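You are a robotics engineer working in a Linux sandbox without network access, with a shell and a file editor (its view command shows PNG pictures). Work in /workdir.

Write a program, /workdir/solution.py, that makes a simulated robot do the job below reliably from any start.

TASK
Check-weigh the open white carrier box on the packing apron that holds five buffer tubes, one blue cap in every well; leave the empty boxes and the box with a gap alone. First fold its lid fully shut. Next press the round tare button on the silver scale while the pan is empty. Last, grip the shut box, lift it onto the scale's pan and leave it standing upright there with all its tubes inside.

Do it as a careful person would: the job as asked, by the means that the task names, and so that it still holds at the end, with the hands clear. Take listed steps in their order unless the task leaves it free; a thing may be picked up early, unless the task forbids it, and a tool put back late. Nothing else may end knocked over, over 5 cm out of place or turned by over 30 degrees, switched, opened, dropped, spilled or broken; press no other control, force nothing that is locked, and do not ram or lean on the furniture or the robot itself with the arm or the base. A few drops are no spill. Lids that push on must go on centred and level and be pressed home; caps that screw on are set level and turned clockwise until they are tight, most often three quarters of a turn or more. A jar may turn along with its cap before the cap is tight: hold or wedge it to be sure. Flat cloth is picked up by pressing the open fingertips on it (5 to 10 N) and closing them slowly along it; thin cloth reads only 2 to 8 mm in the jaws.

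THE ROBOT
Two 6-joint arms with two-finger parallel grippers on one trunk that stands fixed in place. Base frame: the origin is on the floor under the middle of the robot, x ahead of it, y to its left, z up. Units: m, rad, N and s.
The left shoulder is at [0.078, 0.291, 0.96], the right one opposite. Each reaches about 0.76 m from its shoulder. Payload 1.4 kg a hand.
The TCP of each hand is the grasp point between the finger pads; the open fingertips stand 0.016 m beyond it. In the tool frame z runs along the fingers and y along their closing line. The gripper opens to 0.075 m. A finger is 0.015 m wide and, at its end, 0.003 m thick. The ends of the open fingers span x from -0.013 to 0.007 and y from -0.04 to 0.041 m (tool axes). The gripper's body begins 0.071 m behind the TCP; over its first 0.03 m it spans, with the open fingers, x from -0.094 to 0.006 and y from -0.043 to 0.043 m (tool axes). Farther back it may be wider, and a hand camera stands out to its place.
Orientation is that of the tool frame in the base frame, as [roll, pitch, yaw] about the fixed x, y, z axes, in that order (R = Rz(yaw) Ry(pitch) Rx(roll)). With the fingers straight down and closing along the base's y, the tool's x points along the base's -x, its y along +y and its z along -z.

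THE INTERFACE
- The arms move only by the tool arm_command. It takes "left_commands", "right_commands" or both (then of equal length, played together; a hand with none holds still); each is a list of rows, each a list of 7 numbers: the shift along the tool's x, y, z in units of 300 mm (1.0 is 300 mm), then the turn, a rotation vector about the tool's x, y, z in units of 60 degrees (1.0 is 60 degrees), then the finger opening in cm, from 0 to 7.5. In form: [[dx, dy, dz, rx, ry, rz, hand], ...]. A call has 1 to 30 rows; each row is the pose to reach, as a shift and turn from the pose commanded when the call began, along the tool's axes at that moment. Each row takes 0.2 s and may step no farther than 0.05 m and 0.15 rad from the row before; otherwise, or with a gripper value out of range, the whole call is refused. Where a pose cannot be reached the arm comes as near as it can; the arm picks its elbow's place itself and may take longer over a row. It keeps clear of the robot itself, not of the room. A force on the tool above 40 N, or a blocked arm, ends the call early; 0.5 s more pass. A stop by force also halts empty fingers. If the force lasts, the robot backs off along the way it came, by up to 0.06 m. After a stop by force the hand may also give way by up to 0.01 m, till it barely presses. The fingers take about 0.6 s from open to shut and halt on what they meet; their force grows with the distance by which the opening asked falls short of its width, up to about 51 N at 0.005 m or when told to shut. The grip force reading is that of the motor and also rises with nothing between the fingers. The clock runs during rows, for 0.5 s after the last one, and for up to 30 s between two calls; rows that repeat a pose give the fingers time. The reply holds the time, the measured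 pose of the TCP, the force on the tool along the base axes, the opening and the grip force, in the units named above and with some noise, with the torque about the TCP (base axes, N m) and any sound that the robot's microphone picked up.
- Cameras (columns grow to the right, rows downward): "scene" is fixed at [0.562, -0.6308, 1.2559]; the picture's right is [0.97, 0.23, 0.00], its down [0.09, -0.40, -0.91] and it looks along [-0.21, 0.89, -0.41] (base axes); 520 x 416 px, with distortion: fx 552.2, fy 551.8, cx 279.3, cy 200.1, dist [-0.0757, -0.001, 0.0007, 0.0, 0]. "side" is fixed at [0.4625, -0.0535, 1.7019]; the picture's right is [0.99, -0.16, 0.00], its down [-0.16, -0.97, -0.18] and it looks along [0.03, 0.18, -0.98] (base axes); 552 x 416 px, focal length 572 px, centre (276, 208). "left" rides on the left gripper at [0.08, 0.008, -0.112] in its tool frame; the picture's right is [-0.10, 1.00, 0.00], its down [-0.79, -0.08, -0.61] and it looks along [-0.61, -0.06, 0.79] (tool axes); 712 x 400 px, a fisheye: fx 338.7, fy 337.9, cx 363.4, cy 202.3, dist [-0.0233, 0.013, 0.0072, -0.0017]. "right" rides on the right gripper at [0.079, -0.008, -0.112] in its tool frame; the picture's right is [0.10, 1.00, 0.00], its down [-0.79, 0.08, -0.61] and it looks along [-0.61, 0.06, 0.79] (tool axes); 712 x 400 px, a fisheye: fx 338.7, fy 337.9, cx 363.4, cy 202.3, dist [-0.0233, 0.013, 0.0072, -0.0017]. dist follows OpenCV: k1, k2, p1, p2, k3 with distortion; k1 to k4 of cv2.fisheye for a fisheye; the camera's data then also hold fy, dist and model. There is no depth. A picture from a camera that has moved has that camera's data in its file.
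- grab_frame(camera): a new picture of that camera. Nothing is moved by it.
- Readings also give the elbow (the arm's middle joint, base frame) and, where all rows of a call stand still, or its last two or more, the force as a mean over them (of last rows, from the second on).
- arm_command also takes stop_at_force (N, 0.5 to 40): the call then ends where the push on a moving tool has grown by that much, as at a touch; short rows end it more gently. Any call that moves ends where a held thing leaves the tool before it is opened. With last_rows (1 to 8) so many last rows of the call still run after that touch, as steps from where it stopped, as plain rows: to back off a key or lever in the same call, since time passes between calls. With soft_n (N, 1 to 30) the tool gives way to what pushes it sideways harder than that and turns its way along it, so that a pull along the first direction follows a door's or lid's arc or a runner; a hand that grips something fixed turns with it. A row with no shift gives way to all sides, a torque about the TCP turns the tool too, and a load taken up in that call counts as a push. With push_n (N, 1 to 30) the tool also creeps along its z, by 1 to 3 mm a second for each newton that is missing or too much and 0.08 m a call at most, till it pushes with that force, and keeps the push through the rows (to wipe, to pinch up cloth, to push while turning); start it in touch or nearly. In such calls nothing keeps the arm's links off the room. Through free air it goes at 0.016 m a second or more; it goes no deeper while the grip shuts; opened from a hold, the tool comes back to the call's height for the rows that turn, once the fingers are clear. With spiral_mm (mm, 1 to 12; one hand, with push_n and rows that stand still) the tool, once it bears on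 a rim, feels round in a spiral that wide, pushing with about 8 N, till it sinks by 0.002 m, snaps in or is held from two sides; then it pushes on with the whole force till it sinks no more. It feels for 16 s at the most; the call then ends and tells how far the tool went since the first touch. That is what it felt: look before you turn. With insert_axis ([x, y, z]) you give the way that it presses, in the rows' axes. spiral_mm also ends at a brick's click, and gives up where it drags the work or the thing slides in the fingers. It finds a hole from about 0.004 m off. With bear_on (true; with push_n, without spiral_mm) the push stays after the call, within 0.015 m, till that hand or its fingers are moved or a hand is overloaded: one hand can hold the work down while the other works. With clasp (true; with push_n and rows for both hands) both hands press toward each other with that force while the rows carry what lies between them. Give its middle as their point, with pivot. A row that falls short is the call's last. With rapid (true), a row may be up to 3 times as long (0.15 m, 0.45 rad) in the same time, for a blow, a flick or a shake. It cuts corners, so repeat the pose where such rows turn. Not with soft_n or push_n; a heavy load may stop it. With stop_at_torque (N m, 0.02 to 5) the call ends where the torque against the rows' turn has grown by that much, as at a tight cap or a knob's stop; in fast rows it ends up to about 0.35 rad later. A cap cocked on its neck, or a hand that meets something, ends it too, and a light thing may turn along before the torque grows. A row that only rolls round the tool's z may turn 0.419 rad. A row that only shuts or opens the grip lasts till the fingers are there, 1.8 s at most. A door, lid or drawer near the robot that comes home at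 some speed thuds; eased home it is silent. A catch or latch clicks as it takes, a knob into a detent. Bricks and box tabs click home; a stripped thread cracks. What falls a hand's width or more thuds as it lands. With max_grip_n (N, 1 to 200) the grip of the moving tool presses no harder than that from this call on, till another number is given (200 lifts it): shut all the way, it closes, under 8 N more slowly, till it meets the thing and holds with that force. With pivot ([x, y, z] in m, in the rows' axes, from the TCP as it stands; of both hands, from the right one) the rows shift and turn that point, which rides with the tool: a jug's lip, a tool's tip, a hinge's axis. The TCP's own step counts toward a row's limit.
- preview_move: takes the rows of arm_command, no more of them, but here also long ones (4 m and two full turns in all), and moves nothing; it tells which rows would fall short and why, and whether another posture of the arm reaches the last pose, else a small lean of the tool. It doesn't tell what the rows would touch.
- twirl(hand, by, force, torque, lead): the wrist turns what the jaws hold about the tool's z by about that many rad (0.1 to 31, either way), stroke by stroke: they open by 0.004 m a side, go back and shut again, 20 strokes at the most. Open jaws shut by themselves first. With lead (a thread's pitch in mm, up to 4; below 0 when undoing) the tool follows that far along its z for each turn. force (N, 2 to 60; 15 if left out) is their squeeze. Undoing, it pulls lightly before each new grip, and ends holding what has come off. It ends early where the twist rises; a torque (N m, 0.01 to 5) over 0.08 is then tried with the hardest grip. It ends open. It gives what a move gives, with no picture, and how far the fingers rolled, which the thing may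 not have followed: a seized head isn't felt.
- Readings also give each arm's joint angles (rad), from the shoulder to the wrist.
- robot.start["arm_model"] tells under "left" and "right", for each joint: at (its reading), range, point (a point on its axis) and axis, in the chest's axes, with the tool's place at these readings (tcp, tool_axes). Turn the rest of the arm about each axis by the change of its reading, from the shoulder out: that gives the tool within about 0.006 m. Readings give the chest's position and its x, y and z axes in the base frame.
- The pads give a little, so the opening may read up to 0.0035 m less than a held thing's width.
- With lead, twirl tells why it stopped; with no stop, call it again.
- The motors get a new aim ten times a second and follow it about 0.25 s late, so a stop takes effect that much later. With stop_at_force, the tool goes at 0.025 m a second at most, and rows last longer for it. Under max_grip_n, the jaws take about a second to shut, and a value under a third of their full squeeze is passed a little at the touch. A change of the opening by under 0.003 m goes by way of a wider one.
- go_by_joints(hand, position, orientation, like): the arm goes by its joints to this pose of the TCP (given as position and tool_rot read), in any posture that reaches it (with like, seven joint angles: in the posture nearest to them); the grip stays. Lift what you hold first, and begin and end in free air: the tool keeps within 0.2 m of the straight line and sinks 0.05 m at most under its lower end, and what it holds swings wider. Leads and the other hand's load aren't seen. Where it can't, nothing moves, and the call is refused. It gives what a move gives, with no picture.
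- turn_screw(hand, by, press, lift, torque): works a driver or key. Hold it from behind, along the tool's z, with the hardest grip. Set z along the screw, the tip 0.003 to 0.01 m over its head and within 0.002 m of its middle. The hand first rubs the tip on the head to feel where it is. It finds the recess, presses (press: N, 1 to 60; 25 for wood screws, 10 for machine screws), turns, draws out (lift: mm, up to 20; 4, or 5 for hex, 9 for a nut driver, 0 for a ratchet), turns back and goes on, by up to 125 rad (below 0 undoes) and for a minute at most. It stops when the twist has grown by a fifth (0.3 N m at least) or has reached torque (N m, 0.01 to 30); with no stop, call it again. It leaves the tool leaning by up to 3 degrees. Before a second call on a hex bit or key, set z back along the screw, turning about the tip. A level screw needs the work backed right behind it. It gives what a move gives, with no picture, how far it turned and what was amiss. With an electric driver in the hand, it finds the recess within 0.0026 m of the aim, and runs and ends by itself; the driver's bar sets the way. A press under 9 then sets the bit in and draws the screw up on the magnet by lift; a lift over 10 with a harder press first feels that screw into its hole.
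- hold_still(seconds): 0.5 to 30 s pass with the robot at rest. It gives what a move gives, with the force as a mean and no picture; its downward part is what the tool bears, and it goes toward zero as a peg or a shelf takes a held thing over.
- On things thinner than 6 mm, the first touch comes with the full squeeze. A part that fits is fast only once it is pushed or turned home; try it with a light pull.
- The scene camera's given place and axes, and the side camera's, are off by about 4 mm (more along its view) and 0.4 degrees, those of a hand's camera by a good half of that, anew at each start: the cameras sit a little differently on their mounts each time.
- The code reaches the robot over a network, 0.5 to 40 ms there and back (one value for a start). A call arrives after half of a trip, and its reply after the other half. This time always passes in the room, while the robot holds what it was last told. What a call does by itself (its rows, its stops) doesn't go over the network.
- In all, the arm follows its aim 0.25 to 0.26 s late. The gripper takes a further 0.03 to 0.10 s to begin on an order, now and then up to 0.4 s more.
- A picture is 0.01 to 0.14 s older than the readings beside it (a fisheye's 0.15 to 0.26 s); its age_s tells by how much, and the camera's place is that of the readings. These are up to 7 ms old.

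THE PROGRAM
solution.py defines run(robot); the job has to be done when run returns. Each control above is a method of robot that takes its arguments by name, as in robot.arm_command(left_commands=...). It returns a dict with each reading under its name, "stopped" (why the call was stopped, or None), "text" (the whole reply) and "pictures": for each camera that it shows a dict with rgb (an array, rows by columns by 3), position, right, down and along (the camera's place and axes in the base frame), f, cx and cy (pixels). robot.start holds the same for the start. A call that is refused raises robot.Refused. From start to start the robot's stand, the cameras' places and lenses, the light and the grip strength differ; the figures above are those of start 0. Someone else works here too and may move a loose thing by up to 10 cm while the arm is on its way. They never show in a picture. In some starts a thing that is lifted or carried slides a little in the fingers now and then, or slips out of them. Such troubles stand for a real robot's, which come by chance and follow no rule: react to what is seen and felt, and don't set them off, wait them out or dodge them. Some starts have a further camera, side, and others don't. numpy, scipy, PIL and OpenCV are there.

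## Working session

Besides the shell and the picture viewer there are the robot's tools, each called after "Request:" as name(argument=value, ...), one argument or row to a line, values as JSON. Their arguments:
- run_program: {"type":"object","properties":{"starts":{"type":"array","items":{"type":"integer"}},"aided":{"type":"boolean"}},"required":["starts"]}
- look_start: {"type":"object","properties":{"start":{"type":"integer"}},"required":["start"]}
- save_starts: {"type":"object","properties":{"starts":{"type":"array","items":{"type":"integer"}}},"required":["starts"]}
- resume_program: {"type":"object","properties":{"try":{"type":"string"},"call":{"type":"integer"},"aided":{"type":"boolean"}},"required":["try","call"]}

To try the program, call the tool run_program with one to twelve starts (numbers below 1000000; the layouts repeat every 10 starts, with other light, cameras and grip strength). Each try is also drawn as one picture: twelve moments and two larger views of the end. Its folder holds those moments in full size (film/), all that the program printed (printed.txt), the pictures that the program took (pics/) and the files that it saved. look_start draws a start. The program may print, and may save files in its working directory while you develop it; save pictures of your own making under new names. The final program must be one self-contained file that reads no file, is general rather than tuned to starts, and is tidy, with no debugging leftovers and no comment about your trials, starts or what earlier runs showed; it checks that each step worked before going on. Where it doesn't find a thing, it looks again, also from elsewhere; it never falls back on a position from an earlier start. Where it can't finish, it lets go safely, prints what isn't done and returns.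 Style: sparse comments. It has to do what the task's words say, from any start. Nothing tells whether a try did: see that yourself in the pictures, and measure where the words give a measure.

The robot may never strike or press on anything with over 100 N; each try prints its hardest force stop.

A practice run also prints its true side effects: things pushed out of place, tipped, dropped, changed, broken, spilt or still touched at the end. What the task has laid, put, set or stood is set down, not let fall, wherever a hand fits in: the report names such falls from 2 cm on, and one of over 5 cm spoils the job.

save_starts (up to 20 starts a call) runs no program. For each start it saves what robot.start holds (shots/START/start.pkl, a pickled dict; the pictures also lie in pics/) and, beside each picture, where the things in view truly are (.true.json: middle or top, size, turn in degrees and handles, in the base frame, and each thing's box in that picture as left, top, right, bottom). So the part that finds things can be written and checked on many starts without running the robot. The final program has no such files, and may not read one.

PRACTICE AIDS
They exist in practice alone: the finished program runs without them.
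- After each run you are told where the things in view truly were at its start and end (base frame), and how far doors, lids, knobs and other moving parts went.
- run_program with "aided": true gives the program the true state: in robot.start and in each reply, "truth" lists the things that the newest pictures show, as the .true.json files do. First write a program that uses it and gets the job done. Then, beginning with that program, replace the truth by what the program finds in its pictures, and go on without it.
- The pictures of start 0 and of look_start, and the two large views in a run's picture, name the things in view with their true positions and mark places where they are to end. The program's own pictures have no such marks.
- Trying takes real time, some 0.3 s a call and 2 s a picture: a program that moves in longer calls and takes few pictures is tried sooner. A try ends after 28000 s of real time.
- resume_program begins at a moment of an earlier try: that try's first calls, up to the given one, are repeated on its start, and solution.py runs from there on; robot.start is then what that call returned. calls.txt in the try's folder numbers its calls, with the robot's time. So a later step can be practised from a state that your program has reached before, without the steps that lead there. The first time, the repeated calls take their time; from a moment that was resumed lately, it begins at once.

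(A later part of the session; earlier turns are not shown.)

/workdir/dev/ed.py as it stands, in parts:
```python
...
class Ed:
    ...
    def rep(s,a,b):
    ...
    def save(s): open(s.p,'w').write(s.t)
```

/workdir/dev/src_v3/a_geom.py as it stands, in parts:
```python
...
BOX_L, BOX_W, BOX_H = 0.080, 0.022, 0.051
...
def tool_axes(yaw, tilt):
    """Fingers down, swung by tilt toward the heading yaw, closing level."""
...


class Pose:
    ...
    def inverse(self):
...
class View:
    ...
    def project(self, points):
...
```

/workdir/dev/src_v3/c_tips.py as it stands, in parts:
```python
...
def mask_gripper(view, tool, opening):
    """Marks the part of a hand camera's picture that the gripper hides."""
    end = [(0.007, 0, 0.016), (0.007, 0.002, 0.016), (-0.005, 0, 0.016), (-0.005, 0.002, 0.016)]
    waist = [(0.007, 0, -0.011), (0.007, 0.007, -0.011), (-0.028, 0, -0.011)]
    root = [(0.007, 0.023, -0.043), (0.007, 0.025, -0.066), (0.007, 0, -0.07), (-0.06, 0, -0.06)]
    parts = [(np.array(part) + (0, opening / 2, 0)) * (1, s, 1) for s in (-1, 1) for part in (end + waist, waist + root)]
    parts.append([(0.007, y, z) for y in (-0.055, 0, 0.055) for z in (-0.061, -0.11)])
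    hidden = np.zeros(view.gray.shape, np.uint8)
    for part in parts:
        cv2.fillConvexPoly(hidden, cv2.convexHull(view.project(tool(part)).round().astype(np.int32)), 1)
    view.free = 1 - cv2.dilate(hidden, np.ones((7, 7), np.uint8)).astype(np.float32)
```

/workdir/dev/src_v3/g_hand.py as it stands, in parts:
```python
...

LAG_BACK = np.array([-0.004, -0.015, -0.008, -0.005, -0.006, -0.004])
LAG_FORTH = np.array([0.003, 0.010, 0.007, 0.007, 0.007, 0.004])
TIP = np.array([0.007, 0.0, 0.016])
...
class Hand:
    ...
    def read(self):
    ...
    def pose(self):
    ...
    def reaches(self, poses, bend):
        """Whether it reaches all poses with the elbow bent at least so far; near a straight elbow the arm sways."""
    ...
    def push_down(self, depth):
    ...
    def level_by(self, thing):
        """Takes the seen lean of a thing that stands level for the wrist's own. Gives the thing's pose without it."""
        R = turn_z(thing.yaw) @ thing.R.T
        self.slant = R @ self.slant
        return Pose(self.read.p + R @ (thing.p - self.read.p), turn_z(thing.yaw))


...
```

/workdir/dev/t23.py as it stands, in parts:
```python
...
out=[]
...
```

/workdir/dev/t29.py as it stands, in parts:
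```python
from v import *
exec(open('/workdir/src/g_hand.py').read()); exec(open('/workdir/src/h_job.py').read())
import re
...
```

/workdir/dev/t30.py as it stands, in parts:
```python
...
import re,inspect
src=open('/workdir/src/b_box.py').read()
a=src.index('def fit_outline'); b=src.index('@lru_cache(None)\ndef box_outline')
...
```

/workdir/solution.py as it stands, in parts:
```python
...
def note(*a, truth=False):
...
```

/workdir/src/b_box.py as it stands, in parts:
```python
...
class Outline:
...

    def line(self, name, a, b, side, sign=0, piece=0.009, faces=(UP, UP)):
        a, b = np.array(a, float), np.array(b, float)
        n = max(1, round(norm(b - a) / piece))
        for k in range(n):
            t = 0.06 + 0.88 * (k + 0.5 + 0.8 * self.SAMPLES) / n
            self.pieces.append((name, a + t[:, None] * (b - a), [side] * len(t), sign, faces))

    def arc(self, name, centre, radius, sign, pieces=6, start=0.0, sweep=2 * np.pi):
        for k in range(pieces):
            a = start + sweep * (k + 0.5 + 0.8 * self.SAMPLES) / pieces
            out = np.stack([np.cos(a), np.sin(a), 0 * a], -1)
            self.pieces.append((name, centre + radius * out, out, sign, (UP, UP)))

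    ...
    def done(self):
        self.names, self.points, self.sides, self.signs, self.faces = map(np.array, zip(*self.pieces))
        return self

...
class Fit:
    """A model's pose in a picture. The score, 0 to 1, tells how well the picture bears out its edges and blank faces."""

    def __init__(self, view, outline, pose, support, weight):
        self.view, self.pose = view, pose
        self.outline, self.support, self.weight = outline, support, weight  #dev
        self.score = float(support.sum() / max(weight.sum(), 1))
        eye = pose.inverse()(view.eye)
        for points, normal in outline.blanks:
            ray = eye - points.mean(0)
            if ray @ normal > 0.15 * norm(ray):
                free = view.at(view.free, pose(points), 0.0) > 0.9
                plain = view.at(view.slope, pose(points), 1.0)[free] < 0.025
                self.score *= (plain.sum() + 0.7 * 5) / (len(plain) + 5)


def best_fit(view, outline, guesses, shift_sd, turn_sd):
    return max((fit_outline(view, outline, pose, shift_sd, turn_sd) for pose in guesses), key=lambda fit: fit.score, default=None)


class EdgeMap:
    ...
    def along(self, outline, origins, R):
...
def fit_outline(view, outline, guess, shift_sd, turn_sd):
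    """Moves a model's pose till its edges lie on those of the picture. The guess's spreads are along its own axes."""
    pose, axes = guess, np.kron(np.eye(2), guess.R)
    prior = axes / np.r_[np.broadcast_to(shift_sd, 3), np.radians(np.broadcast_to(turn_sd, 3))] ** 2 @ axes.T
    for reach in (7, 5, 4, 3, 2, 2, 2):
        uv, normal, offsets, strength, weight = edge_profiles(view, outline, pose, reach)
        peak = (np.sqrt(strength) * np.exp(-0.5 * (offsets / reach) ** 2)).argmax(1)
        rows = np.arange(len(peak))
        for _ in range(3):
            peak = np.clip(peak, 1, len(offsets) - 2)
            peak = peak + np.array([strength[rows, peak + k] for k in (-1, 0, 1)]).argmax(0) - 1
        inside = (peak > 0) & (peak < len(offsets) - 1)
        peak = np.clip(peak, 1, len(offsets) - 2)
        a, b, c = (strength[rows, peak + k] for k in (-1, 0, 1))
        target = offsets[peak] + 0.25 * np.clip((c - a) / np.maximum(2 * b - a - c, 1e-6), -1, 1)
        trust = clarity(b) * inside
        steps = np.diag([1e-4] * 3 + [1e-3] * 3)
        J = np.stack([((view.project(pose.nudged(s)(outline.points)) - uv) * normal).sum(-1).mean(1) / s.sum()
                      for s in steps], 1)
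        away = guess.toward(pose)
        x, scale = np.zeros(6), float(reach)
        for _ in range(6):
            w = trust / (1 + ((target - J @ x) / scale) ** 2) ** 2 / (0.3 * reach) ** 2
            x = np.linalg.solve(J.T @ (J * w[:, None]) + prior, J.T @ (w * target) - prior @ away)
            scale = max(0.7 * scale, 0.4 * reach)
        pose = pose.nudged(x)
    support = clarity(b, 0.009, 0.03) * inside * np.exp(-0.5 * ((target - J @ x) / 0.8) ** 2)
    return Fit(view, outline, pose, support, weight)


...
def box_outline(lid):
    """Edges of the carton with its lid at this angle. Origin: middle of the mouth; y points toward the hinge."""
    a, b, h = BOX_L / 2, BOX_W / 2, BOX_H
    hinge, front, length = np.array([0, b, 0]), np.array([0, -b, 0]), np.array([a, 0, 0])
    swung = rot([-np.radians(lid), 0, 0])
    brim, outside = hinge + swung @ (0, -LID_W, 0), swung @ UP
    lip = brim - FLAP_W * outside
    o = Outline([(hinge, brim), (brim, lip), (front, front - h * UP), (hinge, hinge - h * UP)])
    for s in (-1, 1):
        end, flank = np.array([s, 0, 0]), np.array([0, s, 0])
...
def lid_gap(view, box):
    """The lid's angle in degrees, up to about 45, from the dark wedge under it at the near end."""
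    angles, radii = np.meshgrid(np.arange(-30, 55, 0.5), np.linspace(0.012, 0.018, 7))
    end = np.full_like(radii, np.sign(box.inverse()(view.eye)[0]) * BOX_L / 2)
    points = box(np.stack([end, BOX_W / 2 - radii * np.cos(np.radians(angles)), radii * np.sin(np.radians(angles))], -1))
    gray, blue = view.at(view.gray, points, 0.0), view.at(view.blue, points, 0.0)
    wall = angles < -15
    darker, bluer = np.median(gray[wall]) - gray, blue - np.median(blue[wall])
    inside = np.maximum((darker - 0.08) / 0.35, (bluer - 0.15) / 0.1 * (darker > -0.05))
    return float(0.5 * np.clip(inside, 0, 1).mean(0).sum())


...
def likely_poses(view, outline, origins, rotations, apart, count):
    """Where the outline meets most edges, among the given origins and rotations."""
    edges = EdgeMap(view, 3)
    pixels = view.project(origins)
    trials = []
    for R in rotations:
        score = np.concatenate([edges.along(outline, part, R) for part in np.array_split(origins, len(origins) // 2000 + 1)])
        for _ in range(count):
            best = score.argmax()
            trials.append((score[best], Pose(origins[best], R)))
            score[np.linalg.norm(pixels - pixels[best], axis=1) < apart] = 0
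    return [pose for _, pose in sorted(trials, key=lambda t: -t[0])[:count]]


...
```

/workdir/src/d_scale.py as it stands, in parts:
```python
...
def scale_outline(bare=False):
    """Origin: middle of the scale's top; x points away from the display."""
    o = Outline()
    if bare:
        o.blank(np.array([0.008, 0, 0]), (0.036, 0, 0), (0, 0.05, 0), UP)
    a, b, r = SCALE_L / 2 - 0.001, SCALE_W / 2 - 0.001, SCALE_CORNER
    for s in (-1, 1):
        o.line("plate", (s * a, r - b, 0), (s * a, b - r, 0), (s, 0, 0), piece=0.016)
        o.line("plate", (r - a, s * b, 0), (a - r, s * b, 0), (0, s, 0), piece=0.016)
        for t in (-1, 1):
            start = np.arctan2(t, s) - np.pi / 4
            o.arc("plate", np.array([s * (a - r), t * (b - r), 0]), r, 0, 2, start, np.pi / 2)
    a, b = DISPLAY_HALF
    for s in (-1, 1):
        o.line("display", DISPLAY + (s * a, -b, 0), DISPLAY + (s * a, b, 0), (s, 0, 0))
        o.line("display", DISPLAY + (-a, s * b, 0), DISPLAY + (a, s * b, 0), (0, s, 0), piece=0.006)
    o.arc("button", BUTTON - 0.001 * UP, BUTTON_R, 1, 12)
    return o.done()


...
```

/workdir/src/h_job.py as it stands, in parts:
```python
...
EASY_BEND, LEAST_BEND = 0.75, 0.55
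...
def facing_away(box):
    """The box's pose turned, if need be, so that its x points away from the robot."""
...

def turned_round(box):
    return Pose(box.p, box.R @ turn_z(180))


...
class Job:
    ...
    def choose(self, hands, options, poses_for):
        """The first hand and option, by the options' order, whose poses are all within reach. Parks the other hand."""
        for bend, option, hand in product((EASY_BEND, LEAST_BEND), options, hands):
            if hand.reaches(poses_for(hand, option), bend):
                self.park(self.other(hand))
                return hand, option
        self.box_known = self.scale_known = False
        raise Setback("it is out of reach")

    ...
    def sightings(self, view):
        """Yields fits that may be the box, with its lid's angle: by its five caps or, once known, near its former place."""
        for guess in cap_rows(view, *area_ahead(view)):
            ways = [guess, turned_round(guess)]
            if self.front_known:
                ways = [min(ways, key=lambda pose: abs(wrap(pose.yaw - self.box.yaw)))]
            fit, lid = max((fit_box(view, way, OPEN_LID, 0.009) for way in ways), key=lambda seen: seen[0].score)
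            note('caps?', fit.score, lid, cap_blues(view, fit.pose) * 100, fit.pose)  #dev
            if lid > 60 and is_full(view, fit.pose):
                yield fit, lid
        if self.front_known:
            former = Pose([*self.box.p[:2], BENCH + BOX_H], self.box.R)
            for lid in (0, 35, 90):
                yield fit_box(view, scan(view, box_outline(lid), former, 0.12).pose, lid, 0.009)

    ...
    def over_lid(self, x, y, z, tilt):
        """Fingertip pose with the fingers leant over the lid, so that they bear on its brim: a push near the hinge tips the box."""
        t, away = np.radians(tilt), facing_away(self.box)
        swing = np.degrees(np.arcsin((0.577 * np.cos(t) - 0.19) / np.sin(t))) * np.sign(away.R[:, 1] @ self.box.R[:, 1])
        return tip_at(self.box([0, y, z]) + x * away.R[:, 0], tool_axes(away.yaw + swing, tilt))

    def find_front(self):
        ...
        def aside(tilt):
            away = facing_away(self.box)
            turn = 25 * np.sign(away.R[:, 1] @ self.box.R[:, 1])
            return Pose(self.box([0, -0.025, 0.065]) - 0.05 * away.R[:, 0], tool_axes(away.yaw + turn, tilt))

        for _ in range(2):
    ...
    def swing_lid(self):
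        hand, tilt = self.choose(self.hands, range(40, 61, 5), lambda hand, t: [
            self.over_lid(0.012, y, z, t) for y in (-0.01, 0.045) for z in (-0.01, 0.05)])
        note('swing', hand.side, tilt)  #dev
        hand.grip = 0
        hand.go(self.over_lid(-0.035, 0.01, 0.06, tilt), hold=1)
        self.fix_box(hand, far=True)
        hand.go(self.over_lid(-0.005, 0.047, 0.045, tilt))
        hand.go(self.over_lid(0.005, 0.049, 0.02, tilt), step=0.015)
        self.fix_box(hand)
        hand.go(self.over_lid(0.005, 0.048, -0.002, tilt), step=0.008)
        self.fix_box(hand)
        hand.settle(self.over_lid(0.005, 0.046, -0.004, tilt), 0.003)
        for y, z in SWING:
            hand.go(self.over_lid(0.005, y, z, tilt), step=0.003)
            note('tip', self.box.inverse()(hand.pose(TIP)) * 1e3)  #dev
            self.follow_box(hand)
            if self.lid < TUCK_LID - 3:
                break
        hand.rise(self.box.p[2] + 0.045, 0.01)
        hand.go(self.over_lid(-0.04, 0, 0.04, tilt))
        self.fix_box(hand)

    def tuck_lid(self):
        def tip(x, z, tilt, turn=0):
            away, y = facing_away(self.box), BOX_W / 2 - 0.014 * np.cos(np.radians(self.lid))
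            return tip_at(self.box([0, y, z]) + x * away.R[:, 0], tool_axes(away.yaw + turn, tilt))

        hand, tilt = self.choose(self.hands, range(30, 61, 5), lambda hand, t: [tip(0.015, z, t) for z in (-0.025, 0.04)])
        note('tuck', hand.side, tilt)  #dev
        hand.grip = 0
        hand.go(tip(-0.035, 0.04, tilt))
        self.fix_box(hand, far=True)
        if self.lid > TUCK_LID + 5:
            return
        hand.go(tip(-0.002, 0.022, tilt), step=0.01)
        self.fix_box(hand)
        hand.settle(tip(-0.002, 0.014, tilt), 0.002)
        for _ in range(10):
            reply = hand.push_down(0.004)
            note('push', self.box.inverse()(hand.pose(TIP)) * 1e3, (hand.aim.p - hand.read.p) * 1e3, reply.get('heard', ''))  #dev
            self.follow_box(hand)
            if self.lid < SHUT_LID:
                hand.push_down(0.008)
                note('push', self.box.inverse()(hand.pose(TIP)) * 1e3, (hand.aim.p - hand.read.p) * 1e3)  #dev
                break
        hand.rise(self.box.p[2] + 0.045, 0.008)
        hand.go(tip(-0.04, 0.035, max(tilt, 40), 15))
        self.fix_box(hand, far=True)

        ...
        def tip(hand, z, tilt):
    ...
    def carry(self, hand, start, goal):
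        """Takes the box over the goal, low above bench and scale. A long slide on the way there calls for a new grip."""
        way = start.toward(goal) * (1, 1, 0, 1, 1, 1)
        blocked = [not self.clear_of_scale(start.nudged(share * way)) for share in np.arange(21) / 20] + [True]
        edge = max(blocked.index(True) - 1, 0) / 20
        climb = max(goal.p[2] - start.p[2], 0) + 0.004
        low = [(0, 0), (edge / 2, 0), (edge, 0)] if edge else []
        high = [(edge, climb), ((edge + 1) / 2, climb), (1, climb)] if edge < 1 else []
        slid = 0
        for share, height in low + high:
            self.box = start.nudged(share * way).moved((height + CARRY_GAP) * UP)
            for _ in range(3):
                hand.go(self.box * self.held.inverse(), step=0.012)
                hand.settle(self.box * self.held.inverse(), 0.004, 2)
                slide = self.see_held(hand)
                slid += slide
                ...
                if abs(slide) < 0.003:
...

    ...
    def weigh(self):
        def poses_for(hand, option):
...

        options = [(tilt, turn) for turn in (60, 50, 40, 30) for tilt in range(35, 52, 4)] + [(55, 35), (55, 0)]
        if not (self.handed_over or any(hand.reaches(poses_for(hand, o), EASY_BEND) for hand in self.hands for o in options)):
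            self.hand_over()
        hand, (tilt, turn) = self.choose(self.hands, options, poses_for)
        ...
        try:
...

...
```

```bash
cd /workdir/dev && cp -r ../src src_v4 && python - <<'E'
from ed import Ed
import re
e=Ed('a_geom.py')
e.t='''"""Check-weighs the full carrier box: folds its lid shut, tares the scale and stands the box on the pan.

Box and scale are found by fitting their edges in the hand cameras' pictures, and fitted anew before every touch.
Lengths are in metres, named angles in degrees.
"""
'''+e.t
e.save()
e=Ed('b_box.py')
e.rep('def line(self, name, a, b,','def line(self, a, b,').rep('self.pieces.append((name, a + t','self.pieces.append((a + t')
e.rep('def arc(self, name, centre','def arc(self, centre').rep('self.pieces.append((name, centre','self.pieces.append((centre')
e.rep('self.names, self.points','self.points')
e.rep('''        self.view, self.pose = view, pose
        self.outline, self.support, self.weight = outline, support, weight  #dev
''','''        self.pose = pose
''')
e.rep('''    return max((fit_outline(view, outline, pose, shift_sd, turn_sd) for pose in guesses), key=lambda fit: fit.score, default=None)
''','''    fits = (fit_outline(view, outline, pose, shift_sd, turn_sd) for pose in guesses)
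    return max(fits, key=lambda fit: fit.score, default=None)
''')
e.t=re.sub(r'o\.(line|arc)\("\w+", ',r'o.\1(',e.t)
e.rep('"""Edges of the carton with its lid at this angle. Origin: middle of the mouth; y points toward the hinge."""',
'''"""Edges of the carton's walls, stripe, lid and caps, with the lid at this angle.

    Origin: middle of the mouth; y points toward the hinge.
    """''')
e.rep('''        score = np.concatenate([edges.along(outline, part, R) for part in np.array_split(origins, len(origins) // 2000 + 1)])
''','''        score = np.concatenate([edges.along(outline, part, R) for part in parts])
''').rep('''    pixels = view.project(origins)
''','''    pixels, parts = view.project(origins), np.array_split(origins, len(origins) // 2000 + 1)
''')
e.rep('''    points = box(np.stack([end, BOX_W / 2 - radii * np.cos(np.radians(angles)), radii * np.sin(np.radians(angles))], -1))
''','''    turns = np.radians(angles)
    points = box(np.stack([end, BOX_W / 2 - radii * np.cos(turns), radii * np.sin(turns)], -1))
''')
e.rep('''    """A model's pose in a picture. The score, 0 to 1, tells how well the picture bears out its edges and blank faces."""''',
'''    """A model's pose in a picture, and a score from 0 to 1 for how well its edges and blank faces are borne out."""''')
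e.rep('''    """Moves a model's pose till its edges lie on those of the picture. The guess's spreads are along its own axes."""''',
'''    """Moves a model till its edges lie on those of the picture. The guess's spreads are along its own axes."""''')
e.save()
e=Ed('c_tips.py')
e.rep('''    parts = [(np.array(part) + (0, opening / 2, 0)) * (1, s, 1) for s in (-1, 1) for part in (end + waist, waist + root)]
''','''    finger = [np.array(part) + (0, opening / 2, 0) for part in (end + waist, waist + root)]
    parts = [part * (1, s, 1) for s in (-1, 1) for part in finger]
''').save()
e=Ed('d_scale.py')
e.t=re.sub(r'o\.(line|arc)\("\w+", ',r'o.\1(',e.t)
e.rep('''"""Origin: middle of the scale's top; x points away from the display."""''','''"""Edges of the scale's top, display and button. Origin: middle of the top; x points away from the display."""''')
e.save()
e=Ed('g_hand.py')
e.rep("LAG_BACK = np","# How far each joint stops short of its aim (rad), turning either way.\nLAG_BACK = np")
e.rep('''        """Takes the seen lean of a thing that stands level for the wrist's own. Gives the thing's pose without it."""''',
'''        """Puts the seen lean of a level thing down to the wrist, and gives the thing's pose without it."""''')
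e.save()
e=Ed('h_job.py')
e.rep('''            reply = hand.push_down(0.004)
            note('push', self.box.inverse()(hand.pose(TIP)) * 1e3, (hand.aim.p - hand.read.p) * 1e3, reply.get('heard', ''))  #dev
''','''            hand.push_down(0.004)
            note('push', self.box.inverse()(hand.pose(TIP)) * 1e3, (hand.aim.p - hand.read.p) * 1e3)  #dev
''')
e.rep('''        """Fingertip pose with the fingers leant over the lid, so that they bear on its brim: a push near the hinge tips the box."""
        t, away = np.radians(tilt), facing_away(self.box)
        swing = np.degrees(np.arcsin((0.577 * np.cos(t) - 0.19) / np.sin(t))) * np.sign(away.R[:, 1] @ self.box.R[:, 1])
''','''        """A pose with the fingers leant over the lid to bear on its brim; a push near the hinge would tip the box."""
        t, away = np.radians(tilt), facing_away(self.box)
        swing = hinge_side(self.box) * np.degrees(np.arcsin((0.577 * np.cos(t) - 0.19) / np.sin(t)))
''')
e.rep('''            turn = 25 * np.sign(away.R[:, 1] @ self.box.R[:, 1])
            return Pose(self.box([0, -0.025, 0.065]) - 0.05 * away.R[:, 0], tool_axes(away.yaw + turn, tilt))
''','''            axes = tool_axes(away.yaw + 25 * hinge_side(self.box), tilt)
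            return Pose(self.box([0, -0.025, 0.065]) - 0.05 * away.R[:, 0], axes)
''')
e.rep('''def turned_round(box):''','''def hinge_side(box):
    """1 with the hinge on the robot's left, -1 with it on the right."""
    return np.sign(facing_away(box).R[:, 1] @ box.R[:, 1])


def turned_round(box):''')
e.rep('''        """The first hand and option, by the options' order, whose poses are all within reach. Parks the other hand."""''',
'''        """The first option, and a hand for it, whose poses are all within reach. Parks the other hand."""''')
e.rep('''        """Yields fits that may be the box, with its lid's angle: by its five caps or, once known, near its former place."""''',
'''        """Yields likely fits of the box with its lid's angle: by its five caps or near its former place."""''')
e.rep('''        hand, tilt = self.choose(self.hands, range(30, 61, 5), lambda hand, t: [tip(0.015, z, t) for z in (-0.025, 0.04)])
''','''        hand, tilt = self.choose(self.hands, range(30, 61, 5),
                                 lambda hand, t: [tip(0.015, z, t) for z in (-0.025, 0.04)])
''')
e.rep('''        hand, tilt = self.choose(self.hands, range(40, 61, 5), lambda hand, t: [
            self.over_lid(0.012, y, z, t) for y in (-0.01, 0.045) for z in (-0.01, 0.05)])
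''','''        corners = list(product((-0.01, 0.045), (-0.01, 0.05)))
        hand, tilt = self.choose(self.hands, range(40, 61, 5),
                                 lambda hand, t: [self.over_lid(0.012, y, z, t) for y, z in corners])
''')
e.rep('''        """Takes the box over the goal, low above bench and scale. A long slide on the way there calls for a new grip."""''',
'''        """Takes the box over the goal, low above bench and scale. A long slide over the bench calls for a new grip."""''')
e.rep('''        if not (self.handed_over or any(hand.reaches(poses_for(hand, o), EASY_BEND) for hand in self.hands for o in options)):
''','''        one_hand = any(hand.reaches(poses_for(hand, option), EASY_BEND) for hand in self.hands for option in options)
        if not (one_hand or self.handed_over):
''')
e.save()
E
./build.sh final; cd ..; awk 'length>120{print FILENAME": "FNR": "length}' solution.py; python -m pyflakes solution.py 2>&1 | head; grep -n "note\|truth\|open(\|dev" solution.py; wc -l solution.py; python - <<'E'
import ast,re,collections
s=open('/workdir/solution.py').read(); t=ast.parse(s)
names=[n.name for n in ast.walk(t) if isinstance(n,(ast.FunctionDef,ast.ClassDef))]+[x.id for n in t.body if isinstance(n,ast.Assign) for x in ast.walk(n.targets[0]) if isinstance(x,ast.Name)]
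print('used once:',[n for n in names if len(re.findall(r'\b%s\b'%n,s))<2])
for f in ast.walk(t):
    if isinstance(f,ast.FunctionDef):
        st={n.id for n in ast.walk(f) if isinstance(n,ast.Name) and isinstance(n.ctx,ast.Store)}|{a.arg for a in f.args.args}; ld={n.id for n in ast.walk(f) if isinstance(n,ast.Name) and isinstance(n.ctx,ast.Load)}
        if st-ld-{'_','self'}: print(f.name,st-ld)
E
sed -n '/^CLEAR/,$p' solution.py
```

```text
python3.13: No module named pyflakes
1166 solution.py
used once: ['__call__', '__mul__']
CLEAR = BENCH + 0.13
WIDE = 0.075
OPEN_LID, TUCK_LID, SHUT_LID = 120, 42, 2.0
GRIP_DEPTH, GRIP_FORCE, CARRY_GAP, MOST_SLIDE = 0.022, 15, 0.012, 0.008
CREEP = 0.004  # the soft arm gives forward by this much as it bears down
EASY_BEND, LEAST_BEND = 0.75, 0.55
# Fingertip places (y, z) in the box's frame. The path rises at first, so that friction helps the lid over its top.
SWING = [(0.038, 0.001), (0.031, 0.006), (0.024, 0.011), (0.019, 0.014), (0.014, 0.015), (0.009, 0.015),
         (0.006, 0.014), (0.004, 0.012), (0.002, 0.010), (0.001, 0.008)]
LOOKOUTS = [(0.40, 0.14, 20), (0.43, 0.03, 25), (0.42, 0.25, 20), (0.33, 0.14, 15), (0.49, 0.14, 30)]
FOOT = np.array([0.0, 0.0, -BOX_H])


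def facing_away(box):
    """The box's pose turned, if need be, so that its x points away from the robot."""
    return Pose(box.p, turn_z(wrap(box.yaw, 180)))


def hinge_side(box):
    """1 with the hinge on the robot's left, -1 with it on the right."""
    return np.sign(facing_away(box).R[:, 1] @ box.R[:, 1])


def turned_round(box):
    return Pose(box.p, box.R @ turn_z(180))


def is_full(view, box):
    blues = cap_blues(view, box)
    return blues.min() > max(0.08, 0.55 * np.median(blues))


def grasp(box, x, z, tilt):
    away = facing_away(box)
    return Pose(away([x, 0, z]), tool_axes(away.yaw, tilt))


def grasps(boxes, tilt):
    """The poses that a hand must reach to take or leave the box at these places."""
    return [grasp(box, 0.01, z, tilt) for box in boxes for z in (-GRIP_DEPTH, 0.04)]


def area_ahead(view):
    return (0.33, view.eye[1] - 0.3), (0.76, view.eye[1] + 0.3)


class Job:
    def __init__(self, robot):
        readings = dict(robot.start)
        self.hands = self.left, self.right = Hand(robot, "left", readings), Hand(robot, "right", readings)
        self.box = self.scale = self.held = None
        self.lid = OPEN_LID
        self.box_known = self.scale_known = self.front_known = self.tared = self.handed_over = False
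        self.searches = {"box": 0, "scale": 0}

    def other(self, hand):
        return self.right if hand is self.left else self.left

    def choose(self, hands, options, poses_for):
        """The first option, and a hand for it, whose poses are all within reach. Parks the other hand."""
        for bend, option, hand in product((EASY_BEND, LEAST_BEND), options, hands):
            if hand.reaches(poses_for(hand, option), bend):
                self.park(self.other(hand))
                return hand, option
        self.box_known = self.scale_known = False
        raise Setback("it is out of reach")

    def park(self, hand):
        hand.rise(CLEAR)
        hand.grip = WIDE
        rest = Pose([0.31, 0.24 * hand.out, 1.03], tool_axes(0, 10))
        if norm(hand.read.p - rest.p) > 0.04:
            hand.go(rest)

    def lookouts(self, first, skip):
        """Yields hands and their views of the apron, from one place after another."""
        for hand in (first, self.other(first)):
            hand.rise(CLEAR)
            self.park(self.other(hand))
            for x, y, tilt in np.roll(LOOKOUTS, -skip, 0):
                hand.grip = WIDE
                hand.go(Pose([x, y * hand.out, 1.02], tool_axes(-10 * hand.out, tilt)), hold=1)
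                yield hand, hand.look()

    def sightings(self, view):
        """Yields likely fits of the box with its lid's angle: by its five caps or near its former place."""
        for guess in cap_rows(view, *area_ahead(view)):
            ways = [guess, turned_round(guess)]
            if self.front_known:
                ways = [min(ways, key=lambda pose: abs(wrap(pose.yaw - self.box.yaw)))]
            fit, lid = max((fit_box(view, way, OPEN_LID, 0.009) for way in ways), key=lambda seen: seen[0].score)
            if lid > 60 and is_full(view, fit.pose):
                yield fit, lid
        if self.front_known:
            former = Pose([*self.box.p[:2], BENCH + BOX_H], self.box.R)
            for lid in (0, 35, 90):
                yield fit_box(view, scan(view, box_outline(lid), former, 0.12).pose, lid, 0.009)

    def find_box(self):
        for hand, view in self.lookouts(self.left, self.searches["box"]):
            self.searches["box"] += 1
            fit, lid = max(self.sightings(view), key=lambda seen: seen[0].score, default=(None, None))
            if fit and fit.score > 0.55:
                self.box, self.lid, self.box_known = hand.level_by(fit.pose), lid, True
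                return
        raise Setback("the box is not in sight")

    def see_box(self, view, reach, least=0.45, shift_sd=0.008, turn_sd=(3, 2, 3)):
        fit, lid = fit_box(view, self.box, self.lid, reach, shift_sd, turn_sd)
        if fit.score < least:
            self.box_known = False
            raise Setback("the box is not where it was")
        self.lid = lid
        return fit.pose

    def fix_box(self, hand, far=False):
        view = hand.look()
        self.box = hand.level_by(self.see_box(view, 0.03, turn_sd=4) if far else self.see_box(view, 0.012))
        return view

    def follow_box(self, hand):
        """Keeps track of the box while a finger is on it."""
        pose = self.box.inverse() * self.see_box(hand.look(), 0.009, 0.35, (0.004, 0.008, 0.004), (4, 1.5, 2))
        if abs(pose.R[1, 2]) > np.sin(np.radians(6)):
            raise Setback("the box began to tip")
        self.box = self.box.moved(self.box.R[:, 1] * pose(FOOT)[1])

    def over_lid(self, x, y, z, tilt):
        """A pose with the fingers leant over the lid to bear on its brim; a push near the hinge would tip the box."""
        t, away = np.radians(tilt), facing_away(self.box)
        swing = hinge_side(self.box) * np.degrees(np.arcsin((0.577 * np.cos(t) - 0.19) / np.sin(t)))
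        return tip_at(self.box([0, y, z]) + x * away.R[:, 0], tool_axes(away.yaw + swing, tilt))

    def find_front(self):
        """Tells the front wall, opposite the hinge, by its blue stripe."""
        def aside(tilt):
            away = facing_away(self.box)
            axes = tool_axes(away.yaw + 25 * hinge_side(self.box), tilt)
            return Pose(self.box([0, -0.025, 0.065]) - 0.05 * away.R[:, 0], axes)

        for _ in range(2):
            hand, tilt = self.choose(self.hands, range(35, 61, 5), lambda hand, t: [aside(t)])
            hand.go(aside(tilt), hold=1)
            view, lid = hand.look(), self.lid
            pose = self.see_box(view, 0.03, 0.4, turn_sd=4)
            if stripe_blue(view, pose) > 0.025:
                self.box, self.front_known = hand.level_by(pose), True
                return
            self.box, self.lid = turned_round(self.box), lid
        self.box_known = False
        raise Setback("the box's front is not in sight")

    def swing_lid(self):
        corners = list(product((-0.01, 0.045), (-0.01, 0.05)))
        hand, tilt = self.choose(self.hands, range(40, 61, 5),
                                 lambda hand, t: [self.over_lid(0.012, y, z, t) for y, z in corners])
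        hand.grip = 0
        hand.go(self.over_lid(-0.035, 0.01, 0.06, tilt), hold=1)
        self.fix_box(hand, far=True)
        hand.go(self.over_lid(-0.005, 0.047, 0.045, tilt))
        hand.go(self.over_lid(0.005, 0.049, 0.02, tilt), step=0.015)
        self.fix_box(hand)
        hand.go(self.over_lid(0.005, 0.048, -0.002, tilt), step=0.008)
        self.fix_box(hand)
        hand.settle(self.over_lid(0.005, 0.046, -0.004, tilt), 0.003)
        for y, z in SWING:
            hand.go(self.over_lid(0.005, y, z, tilt), step=0.003)
            self.follow_box(hand)
            if self.lid < TUCK_LID - 3:
                break
        hand.rise(self.box.p[2] + 0.045, 0.01)
        hand.go(self.over_lid(-0.04, 0, 0.04, tilt))
        self.fix_box(hand)

    def tuck_lid(self):
        def tip(x, z, tilt, turn=0):
            away, y = facing_away(self.box), BOX_W / 2 - 0.014 * np.cos(np.radians(self.lid))
            return tip_at(self.box([0, y, z]) + x * away.R[:, 0], tool_axes(away.yaw + turn, tilt))

        hand, tilt = self.choose(self.hands, range(30, 61, 5),
                                 lambda hand, t: [tip(0.015, z, t) for z in (-0.025, 0.04)])
        hand.grip = 0
        hand.go(tip(-0.035, 0.04, tilt))
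        self.fix_box(hand, far=True)
        if self.lid > TUCK_LID + 5:
            return
        hand.go(tip(-0.002, 0.022, tilt), step=0.01)
        self.fix_box(hand)
        hand.settle(tip(-0.002, 0.014, tilt), 0.002)
        for _ in range(10):
            hand.push_down(0.004)
            self.follow_box(hand)
            if self.lid < SHUT_LID:
                hand.push_down(0.008)
                break
        hand.rise(self.box.p[2] + 0.045, 0.008)
        hand.go(tip(-0.04, 0.035, max(tilt, 40), 15))
        self.fix_box(hand, far=True)

    def shut_lid(self):
        for _ in range(6):
            if self.lid < SHUT_LID:
                return
            if self.lid > TUCK_LID:
                self.swing_lid()
            else:
                self.tuck_lid()
        raise Setback("the lid doesn't stay shut")

    def find_scale(self):
        for hand, view in self.lookouts(self.right, self.searches["scale"]):
            self.searches["scale"] += 1
            fit = find_scale(view, *area_ahead(view))
            if fit and fit.score > 0.45:
                self.scale, self.scale_known = hand.level_by(fit.pose), True
                return
        raise Setback("the scale is not in sight")

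    def see_scale(self, view, reach):
        fit = search(view, scale_outline(), self.scale, reach)
        if fit.score < 0.42:
            self.scale_known = False
            raise Setback("the scale is not where it was")
        return fit.pose

    def fix_scale(self, hand, reach):
        self.scale = hand.level_by(self.see_scale(hand.look(), reach))

    def tare(self):
        def tip(hand, z, tilt):
            return tip_at(self.scale(BUTTON + z * UP), tool_axes(-20 * hand.out, tilt))

        hand, tilt = self.choose((self.right, self.left), range(10, 51, 5),
                                 lambda hand, t: [tip(hand, z, t).moved((0.02, 0, 0)) for z in (-0.02, 0.07)])
        hand.grip = 0
        for z, reach in ((0.06, 0.024), (0.025, 0.012), (0.012, 0.009)):
            hand.go(tip(hand, z, tilt), step=0.03 if z > 0.05 else 0.01)
            self.fix_scale(hand, reach)
        hand.settle(tip(hand, 0.006, tilt), 0.0015, 4)
        for _ in range(9):
            reply = hand.push_down(0.003)
            if "click" in str(reply.get("heard")):
                hand.push_down(0.006)
                self.tared = True
                break
        hand.rise(CLEAR)
        if not self.tared:
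            raise Setback("the tare button didn't click")

    def standing_at(self, point, turn):
        """The box's pose with its foot on this point of the scale's frame, turned against the scale."""
        yaw = wrap(self.scale.yaw, 180) + turn
        return Pose(self.scale(point + BOX_H * UP), turn_z(yaw + self.box.yaw - facing_away(self.box).yaw))

    def pick_up(self, hand, tilt):
        """Grips the box; `held` is then its pose in the tool's frame."""
        hand.grip = 0.06
        hand.go(grasp(self.box, -0.05, 0.07, tilt))
        self.fix_box(hand, far=True)
        hand.go(grasp(self.box, -0.005, 0.035, tilt), step=0.015)
        self.fix_box(hand)
        if self.lid > SHUT_LID + 3:
            raise Setback("the lid is not shut")
        for z in (0.005, 0.004 - GRIP_DEPTH):
            hand.go(grasp(self.box, 0, z, tilt), step=0.008)
            view = hand.look()
            seen = self.see_box(view, 0.006, 0.35, (0.003, 0.005, 0.003), (1.5, 1, 2))
            self.box = self.box.moved(self.box.R[:, 1] * self.box.inverse()(seen.p)[1])
            self.box = self.box.moved(np.clip(top_offset(view, self.box), -0.006, 0.006) * UP)
        hand.settle(grasp(self.box, 0, -GRIP_DEPTH, tilt), 0.0015)
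        self.held = hand.pose.inverse() * self.box
        self.held.p[1] = 0
        hand.set_grip(BOX_W + 0.012)
        hand.set_grip(0, hold=6, max_grip_n=GRIP_FORCE)
        if not hand.holds(BOX_W):
            raise Setback("the fingers missed the box")
        self.see_held(hand)
        self.box = Pose(hand.pose(self.held.p), self.box.R)

    def see_held(self, hand):
        """Keeps track of the box in the fingers, and gives how far it has slid since the last look."""
        slide = top_offset(hand.look(), hand.pose * self.held)
        if not hand.holds(BOX_W):
            raise Setback("the box slipped out")
        self.held = self.held.moved(slide * self.held.R[:, 2])
        return slide

    def clear_of_scale(self, box):
        rim = (self.scale.inverse() * box)([(x * BOX_L, y * BOX_W, 0) for x in (-0.5, 0, 0.5) for y in (-0.5, 0.5)])
        return (abs(rim[:, :2]) > (SCALE_L / 2 + 0.02, SCALE_W / 2 + 0.02)).any(1).all()

    def carry(self, hand, start, goal):
        """Takes the box over the goal, low above bench and scale. A long slide over the bench calls for a new grip."""
        way = start.toward(goal) * (1, 1, 0, 1, 1, 1)
        blocked = [not self.clear_of_scale(start.nudged(share * way)) for share in np.arange(21) / 20] + [True]
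        edge = max(blocked.index(True) - 1, 0) / 20
        climb = max(goal.p[2] - start.p[2], 0) + 0.004
        low = [(0, 0), (edge / 2, 0), (edge, 0)] if edge else []
        high = [(edge, climb), ((edge + 1) / 2, climb), (1, climb)] if edge < 1 else []
        slid = 0
        for share, height in low + high:
            self.box = start.nudged(share * way).moved((height + CARRY_GAP) * UP)
            for _ in range(3):
                hand.go(self.box * self.held.inverse(), step=0.012)
                hand.settle(self.box * self.held.inverse(), 0.004, 2)
                slide = self.see_held(hand)
                slid += slide
                if abs(slid) > MOST_SLIDE and share <= edge and not blocked[0]:
                    raise Setback("the box slid in the fingers")
                if abs(slide) < 0.003:
                    break

    def carry_to_pan(self, hand, turn):
        start = self.box
        self.carry(hand, start, self.standing_at(PAN, turn))
        try:
            for reach in (0.024, 0.009):
                self.fix_scale(hand, reach)
                hand.settle(self.standing_at(PAN + CARRY_GAP * UP, turn) * self.held.inverse(), 0.003, 2)
        except Setback:
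            if hand.holds(BOX_W):
                self.carry(hand, self.standing_at(PAN, turn), start)
            raise
        self.box = self.standing_at(PAN, turn).moved((-CREEP, 0, 0.004))
        hand.go(self.box * self.held.inverse(), step=0.004)

    def set_down(self, hand):
        """Lowers a held box till the arm bears on it with more than its joints' friction, and lets go."""
        if not hand.holds(BOX_W):
            return
        heights = [np.inf, hand.read.p[2]]
        for _ in range(20):
            hand.push_down(0.004)
            heights.append(hand.read.p[2])
            if heights[-3] - heights[-1] < 0.0015 and heights[-1] - hand.aim.p[2] > 0.0115:
                break
        hand.push_down(-0.008)
        self.box = Pose(hand.pose(self.held.p), self.box.R)
        hand.set_grip(BOX_W + 0.012, hold=2)
        hand.set_grip(0.06)
        hand.go(hand.pose.moved(0.05 * UP - 0.02 * facing_away(self.box).R[:, 0]), step=0.01)

    def hand_over(self):
        """Stands the box beside the scale, turned toward the hand that works on the scale's side."""
        side = np.sign(self.scale.inverse()(self.box.p)[1])
        goal = self.standing_at(np.array([-0.06, side * 0.135, -SCALE_H]), 25 * side)
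        hand, tilt = self.choose(self.hands, range(35, 56, 4), lambda hand, t: grasps([self.box, goal], t))
        hand.rise(CLEAR)
        try:
            self.pick_up(hand, tilt)
            self.carry(hand, self.box, goal)
        finally:
            self.set_down(hand)
        self.handed_over = True

    def weigh(self):
        def poses_for(hand, option):
            tilt, turn = option
            return grasps([self.box, self.standing_at(PAN, -turn * hand.out)], tilt)

        options = [(tilt, turn) for turn in (60, 50, 40, 30) for tilt in range(35, 52, 4)] + [(55, 35), (55, 0)]
        one_hand = any(hand.reaches(poses_for(hand, option), EASY_BEND) for hand in self.hands for option in options)
        if not (one_hand or self.handed_over):
            self.hand_over()
        hand, (tilt, turn) = self.choose(self.hands, options, poses_for)
        hand.rise(CLEAR)
        hand.grip = WIDE
        hand.go(grasp(self.standing_at(PAN, -turn * hand.out), -0.06, 0.03, tilt), hold=1)
        self.fix_scale(hand, 0.03)
        try:
            self.pick_up(hand, tilt)
            self.carry_to_pan(hand, -turn * hand.out)
        finally:
            self.set_down(hand)
        self.check(hand)

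    def check(self, hand):
        hand, tilt = self.choose([hand], range(28, 60, 6), lambda hand, t: [grasp(self.box, -0.07, 0.06, t)])
        hand.grip = WIDE
        hand.go(grasp(self.box, -0.07, 0.06, tilt), hold=1)
        view = hand.look()
        box, scale = self.see_box(view, 0.021, turn_sd=4), self.see_scale(view, 0.021)
        eye, foot = scale.inverse()(view.eye), scale.inverse()(box(FOOT))
        off = eye + (foot - eye) * eye[2] / (eye[2] - foot[2]) - PAN
        self.box = hand.level_by(box)
        if abs(off[0]) > 0.013 or abs(off[1]) > 0.022 or (scale.inverse() * box).lean > 10:
            raise Setback("the box doesn't stand in the middle of the pan")
        if self.lid > SHUT_LID + 3:
            raise Setback("the lid is not shut")

    def work(self):
        if not self.box_known:
            self.find_box()
        if not self.front_known:
            self.find_front()
        self.shut_lid()
        if not self.scale_known:
            self.find_scale()
        if not self.tared:
            self.tare()
        self.weigh()

    def withdraw(self):
        for hand in self.hands:
            if hand.opening > hand.grip + 0.004:
                hand.set_grip(max(0.06, hand.opening + 0.005))
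            hand.rise(CLEAR, 0.012)
        for hand in self.hands:
            self.park(hand)

    def left_undone(self):
        steps = ["shutting the lid"] * (self.lid > SHUT_LID + 3) + ["taring the scale"] * (not self.tared)
        return ", ".join(steps + ["standing the box on the pan"])


def run(robot):
    def succeeds(step):
        try:
            step()
            return True
        except (Setback, robot.Refused, ValueError) as why:
            print("Setback:", why)
            return False

    job = Job(robot)
    for _ in range(10):
        done = succeeds(job.work)
        clear = any(succeeds(job.withdraw) for _ in range(3))
        if done:
            print("Done: the shut box stands on the tared scale." if clear else "Not done: taking the hands away")
            return
    print("Not done:", job.left_undone())
```

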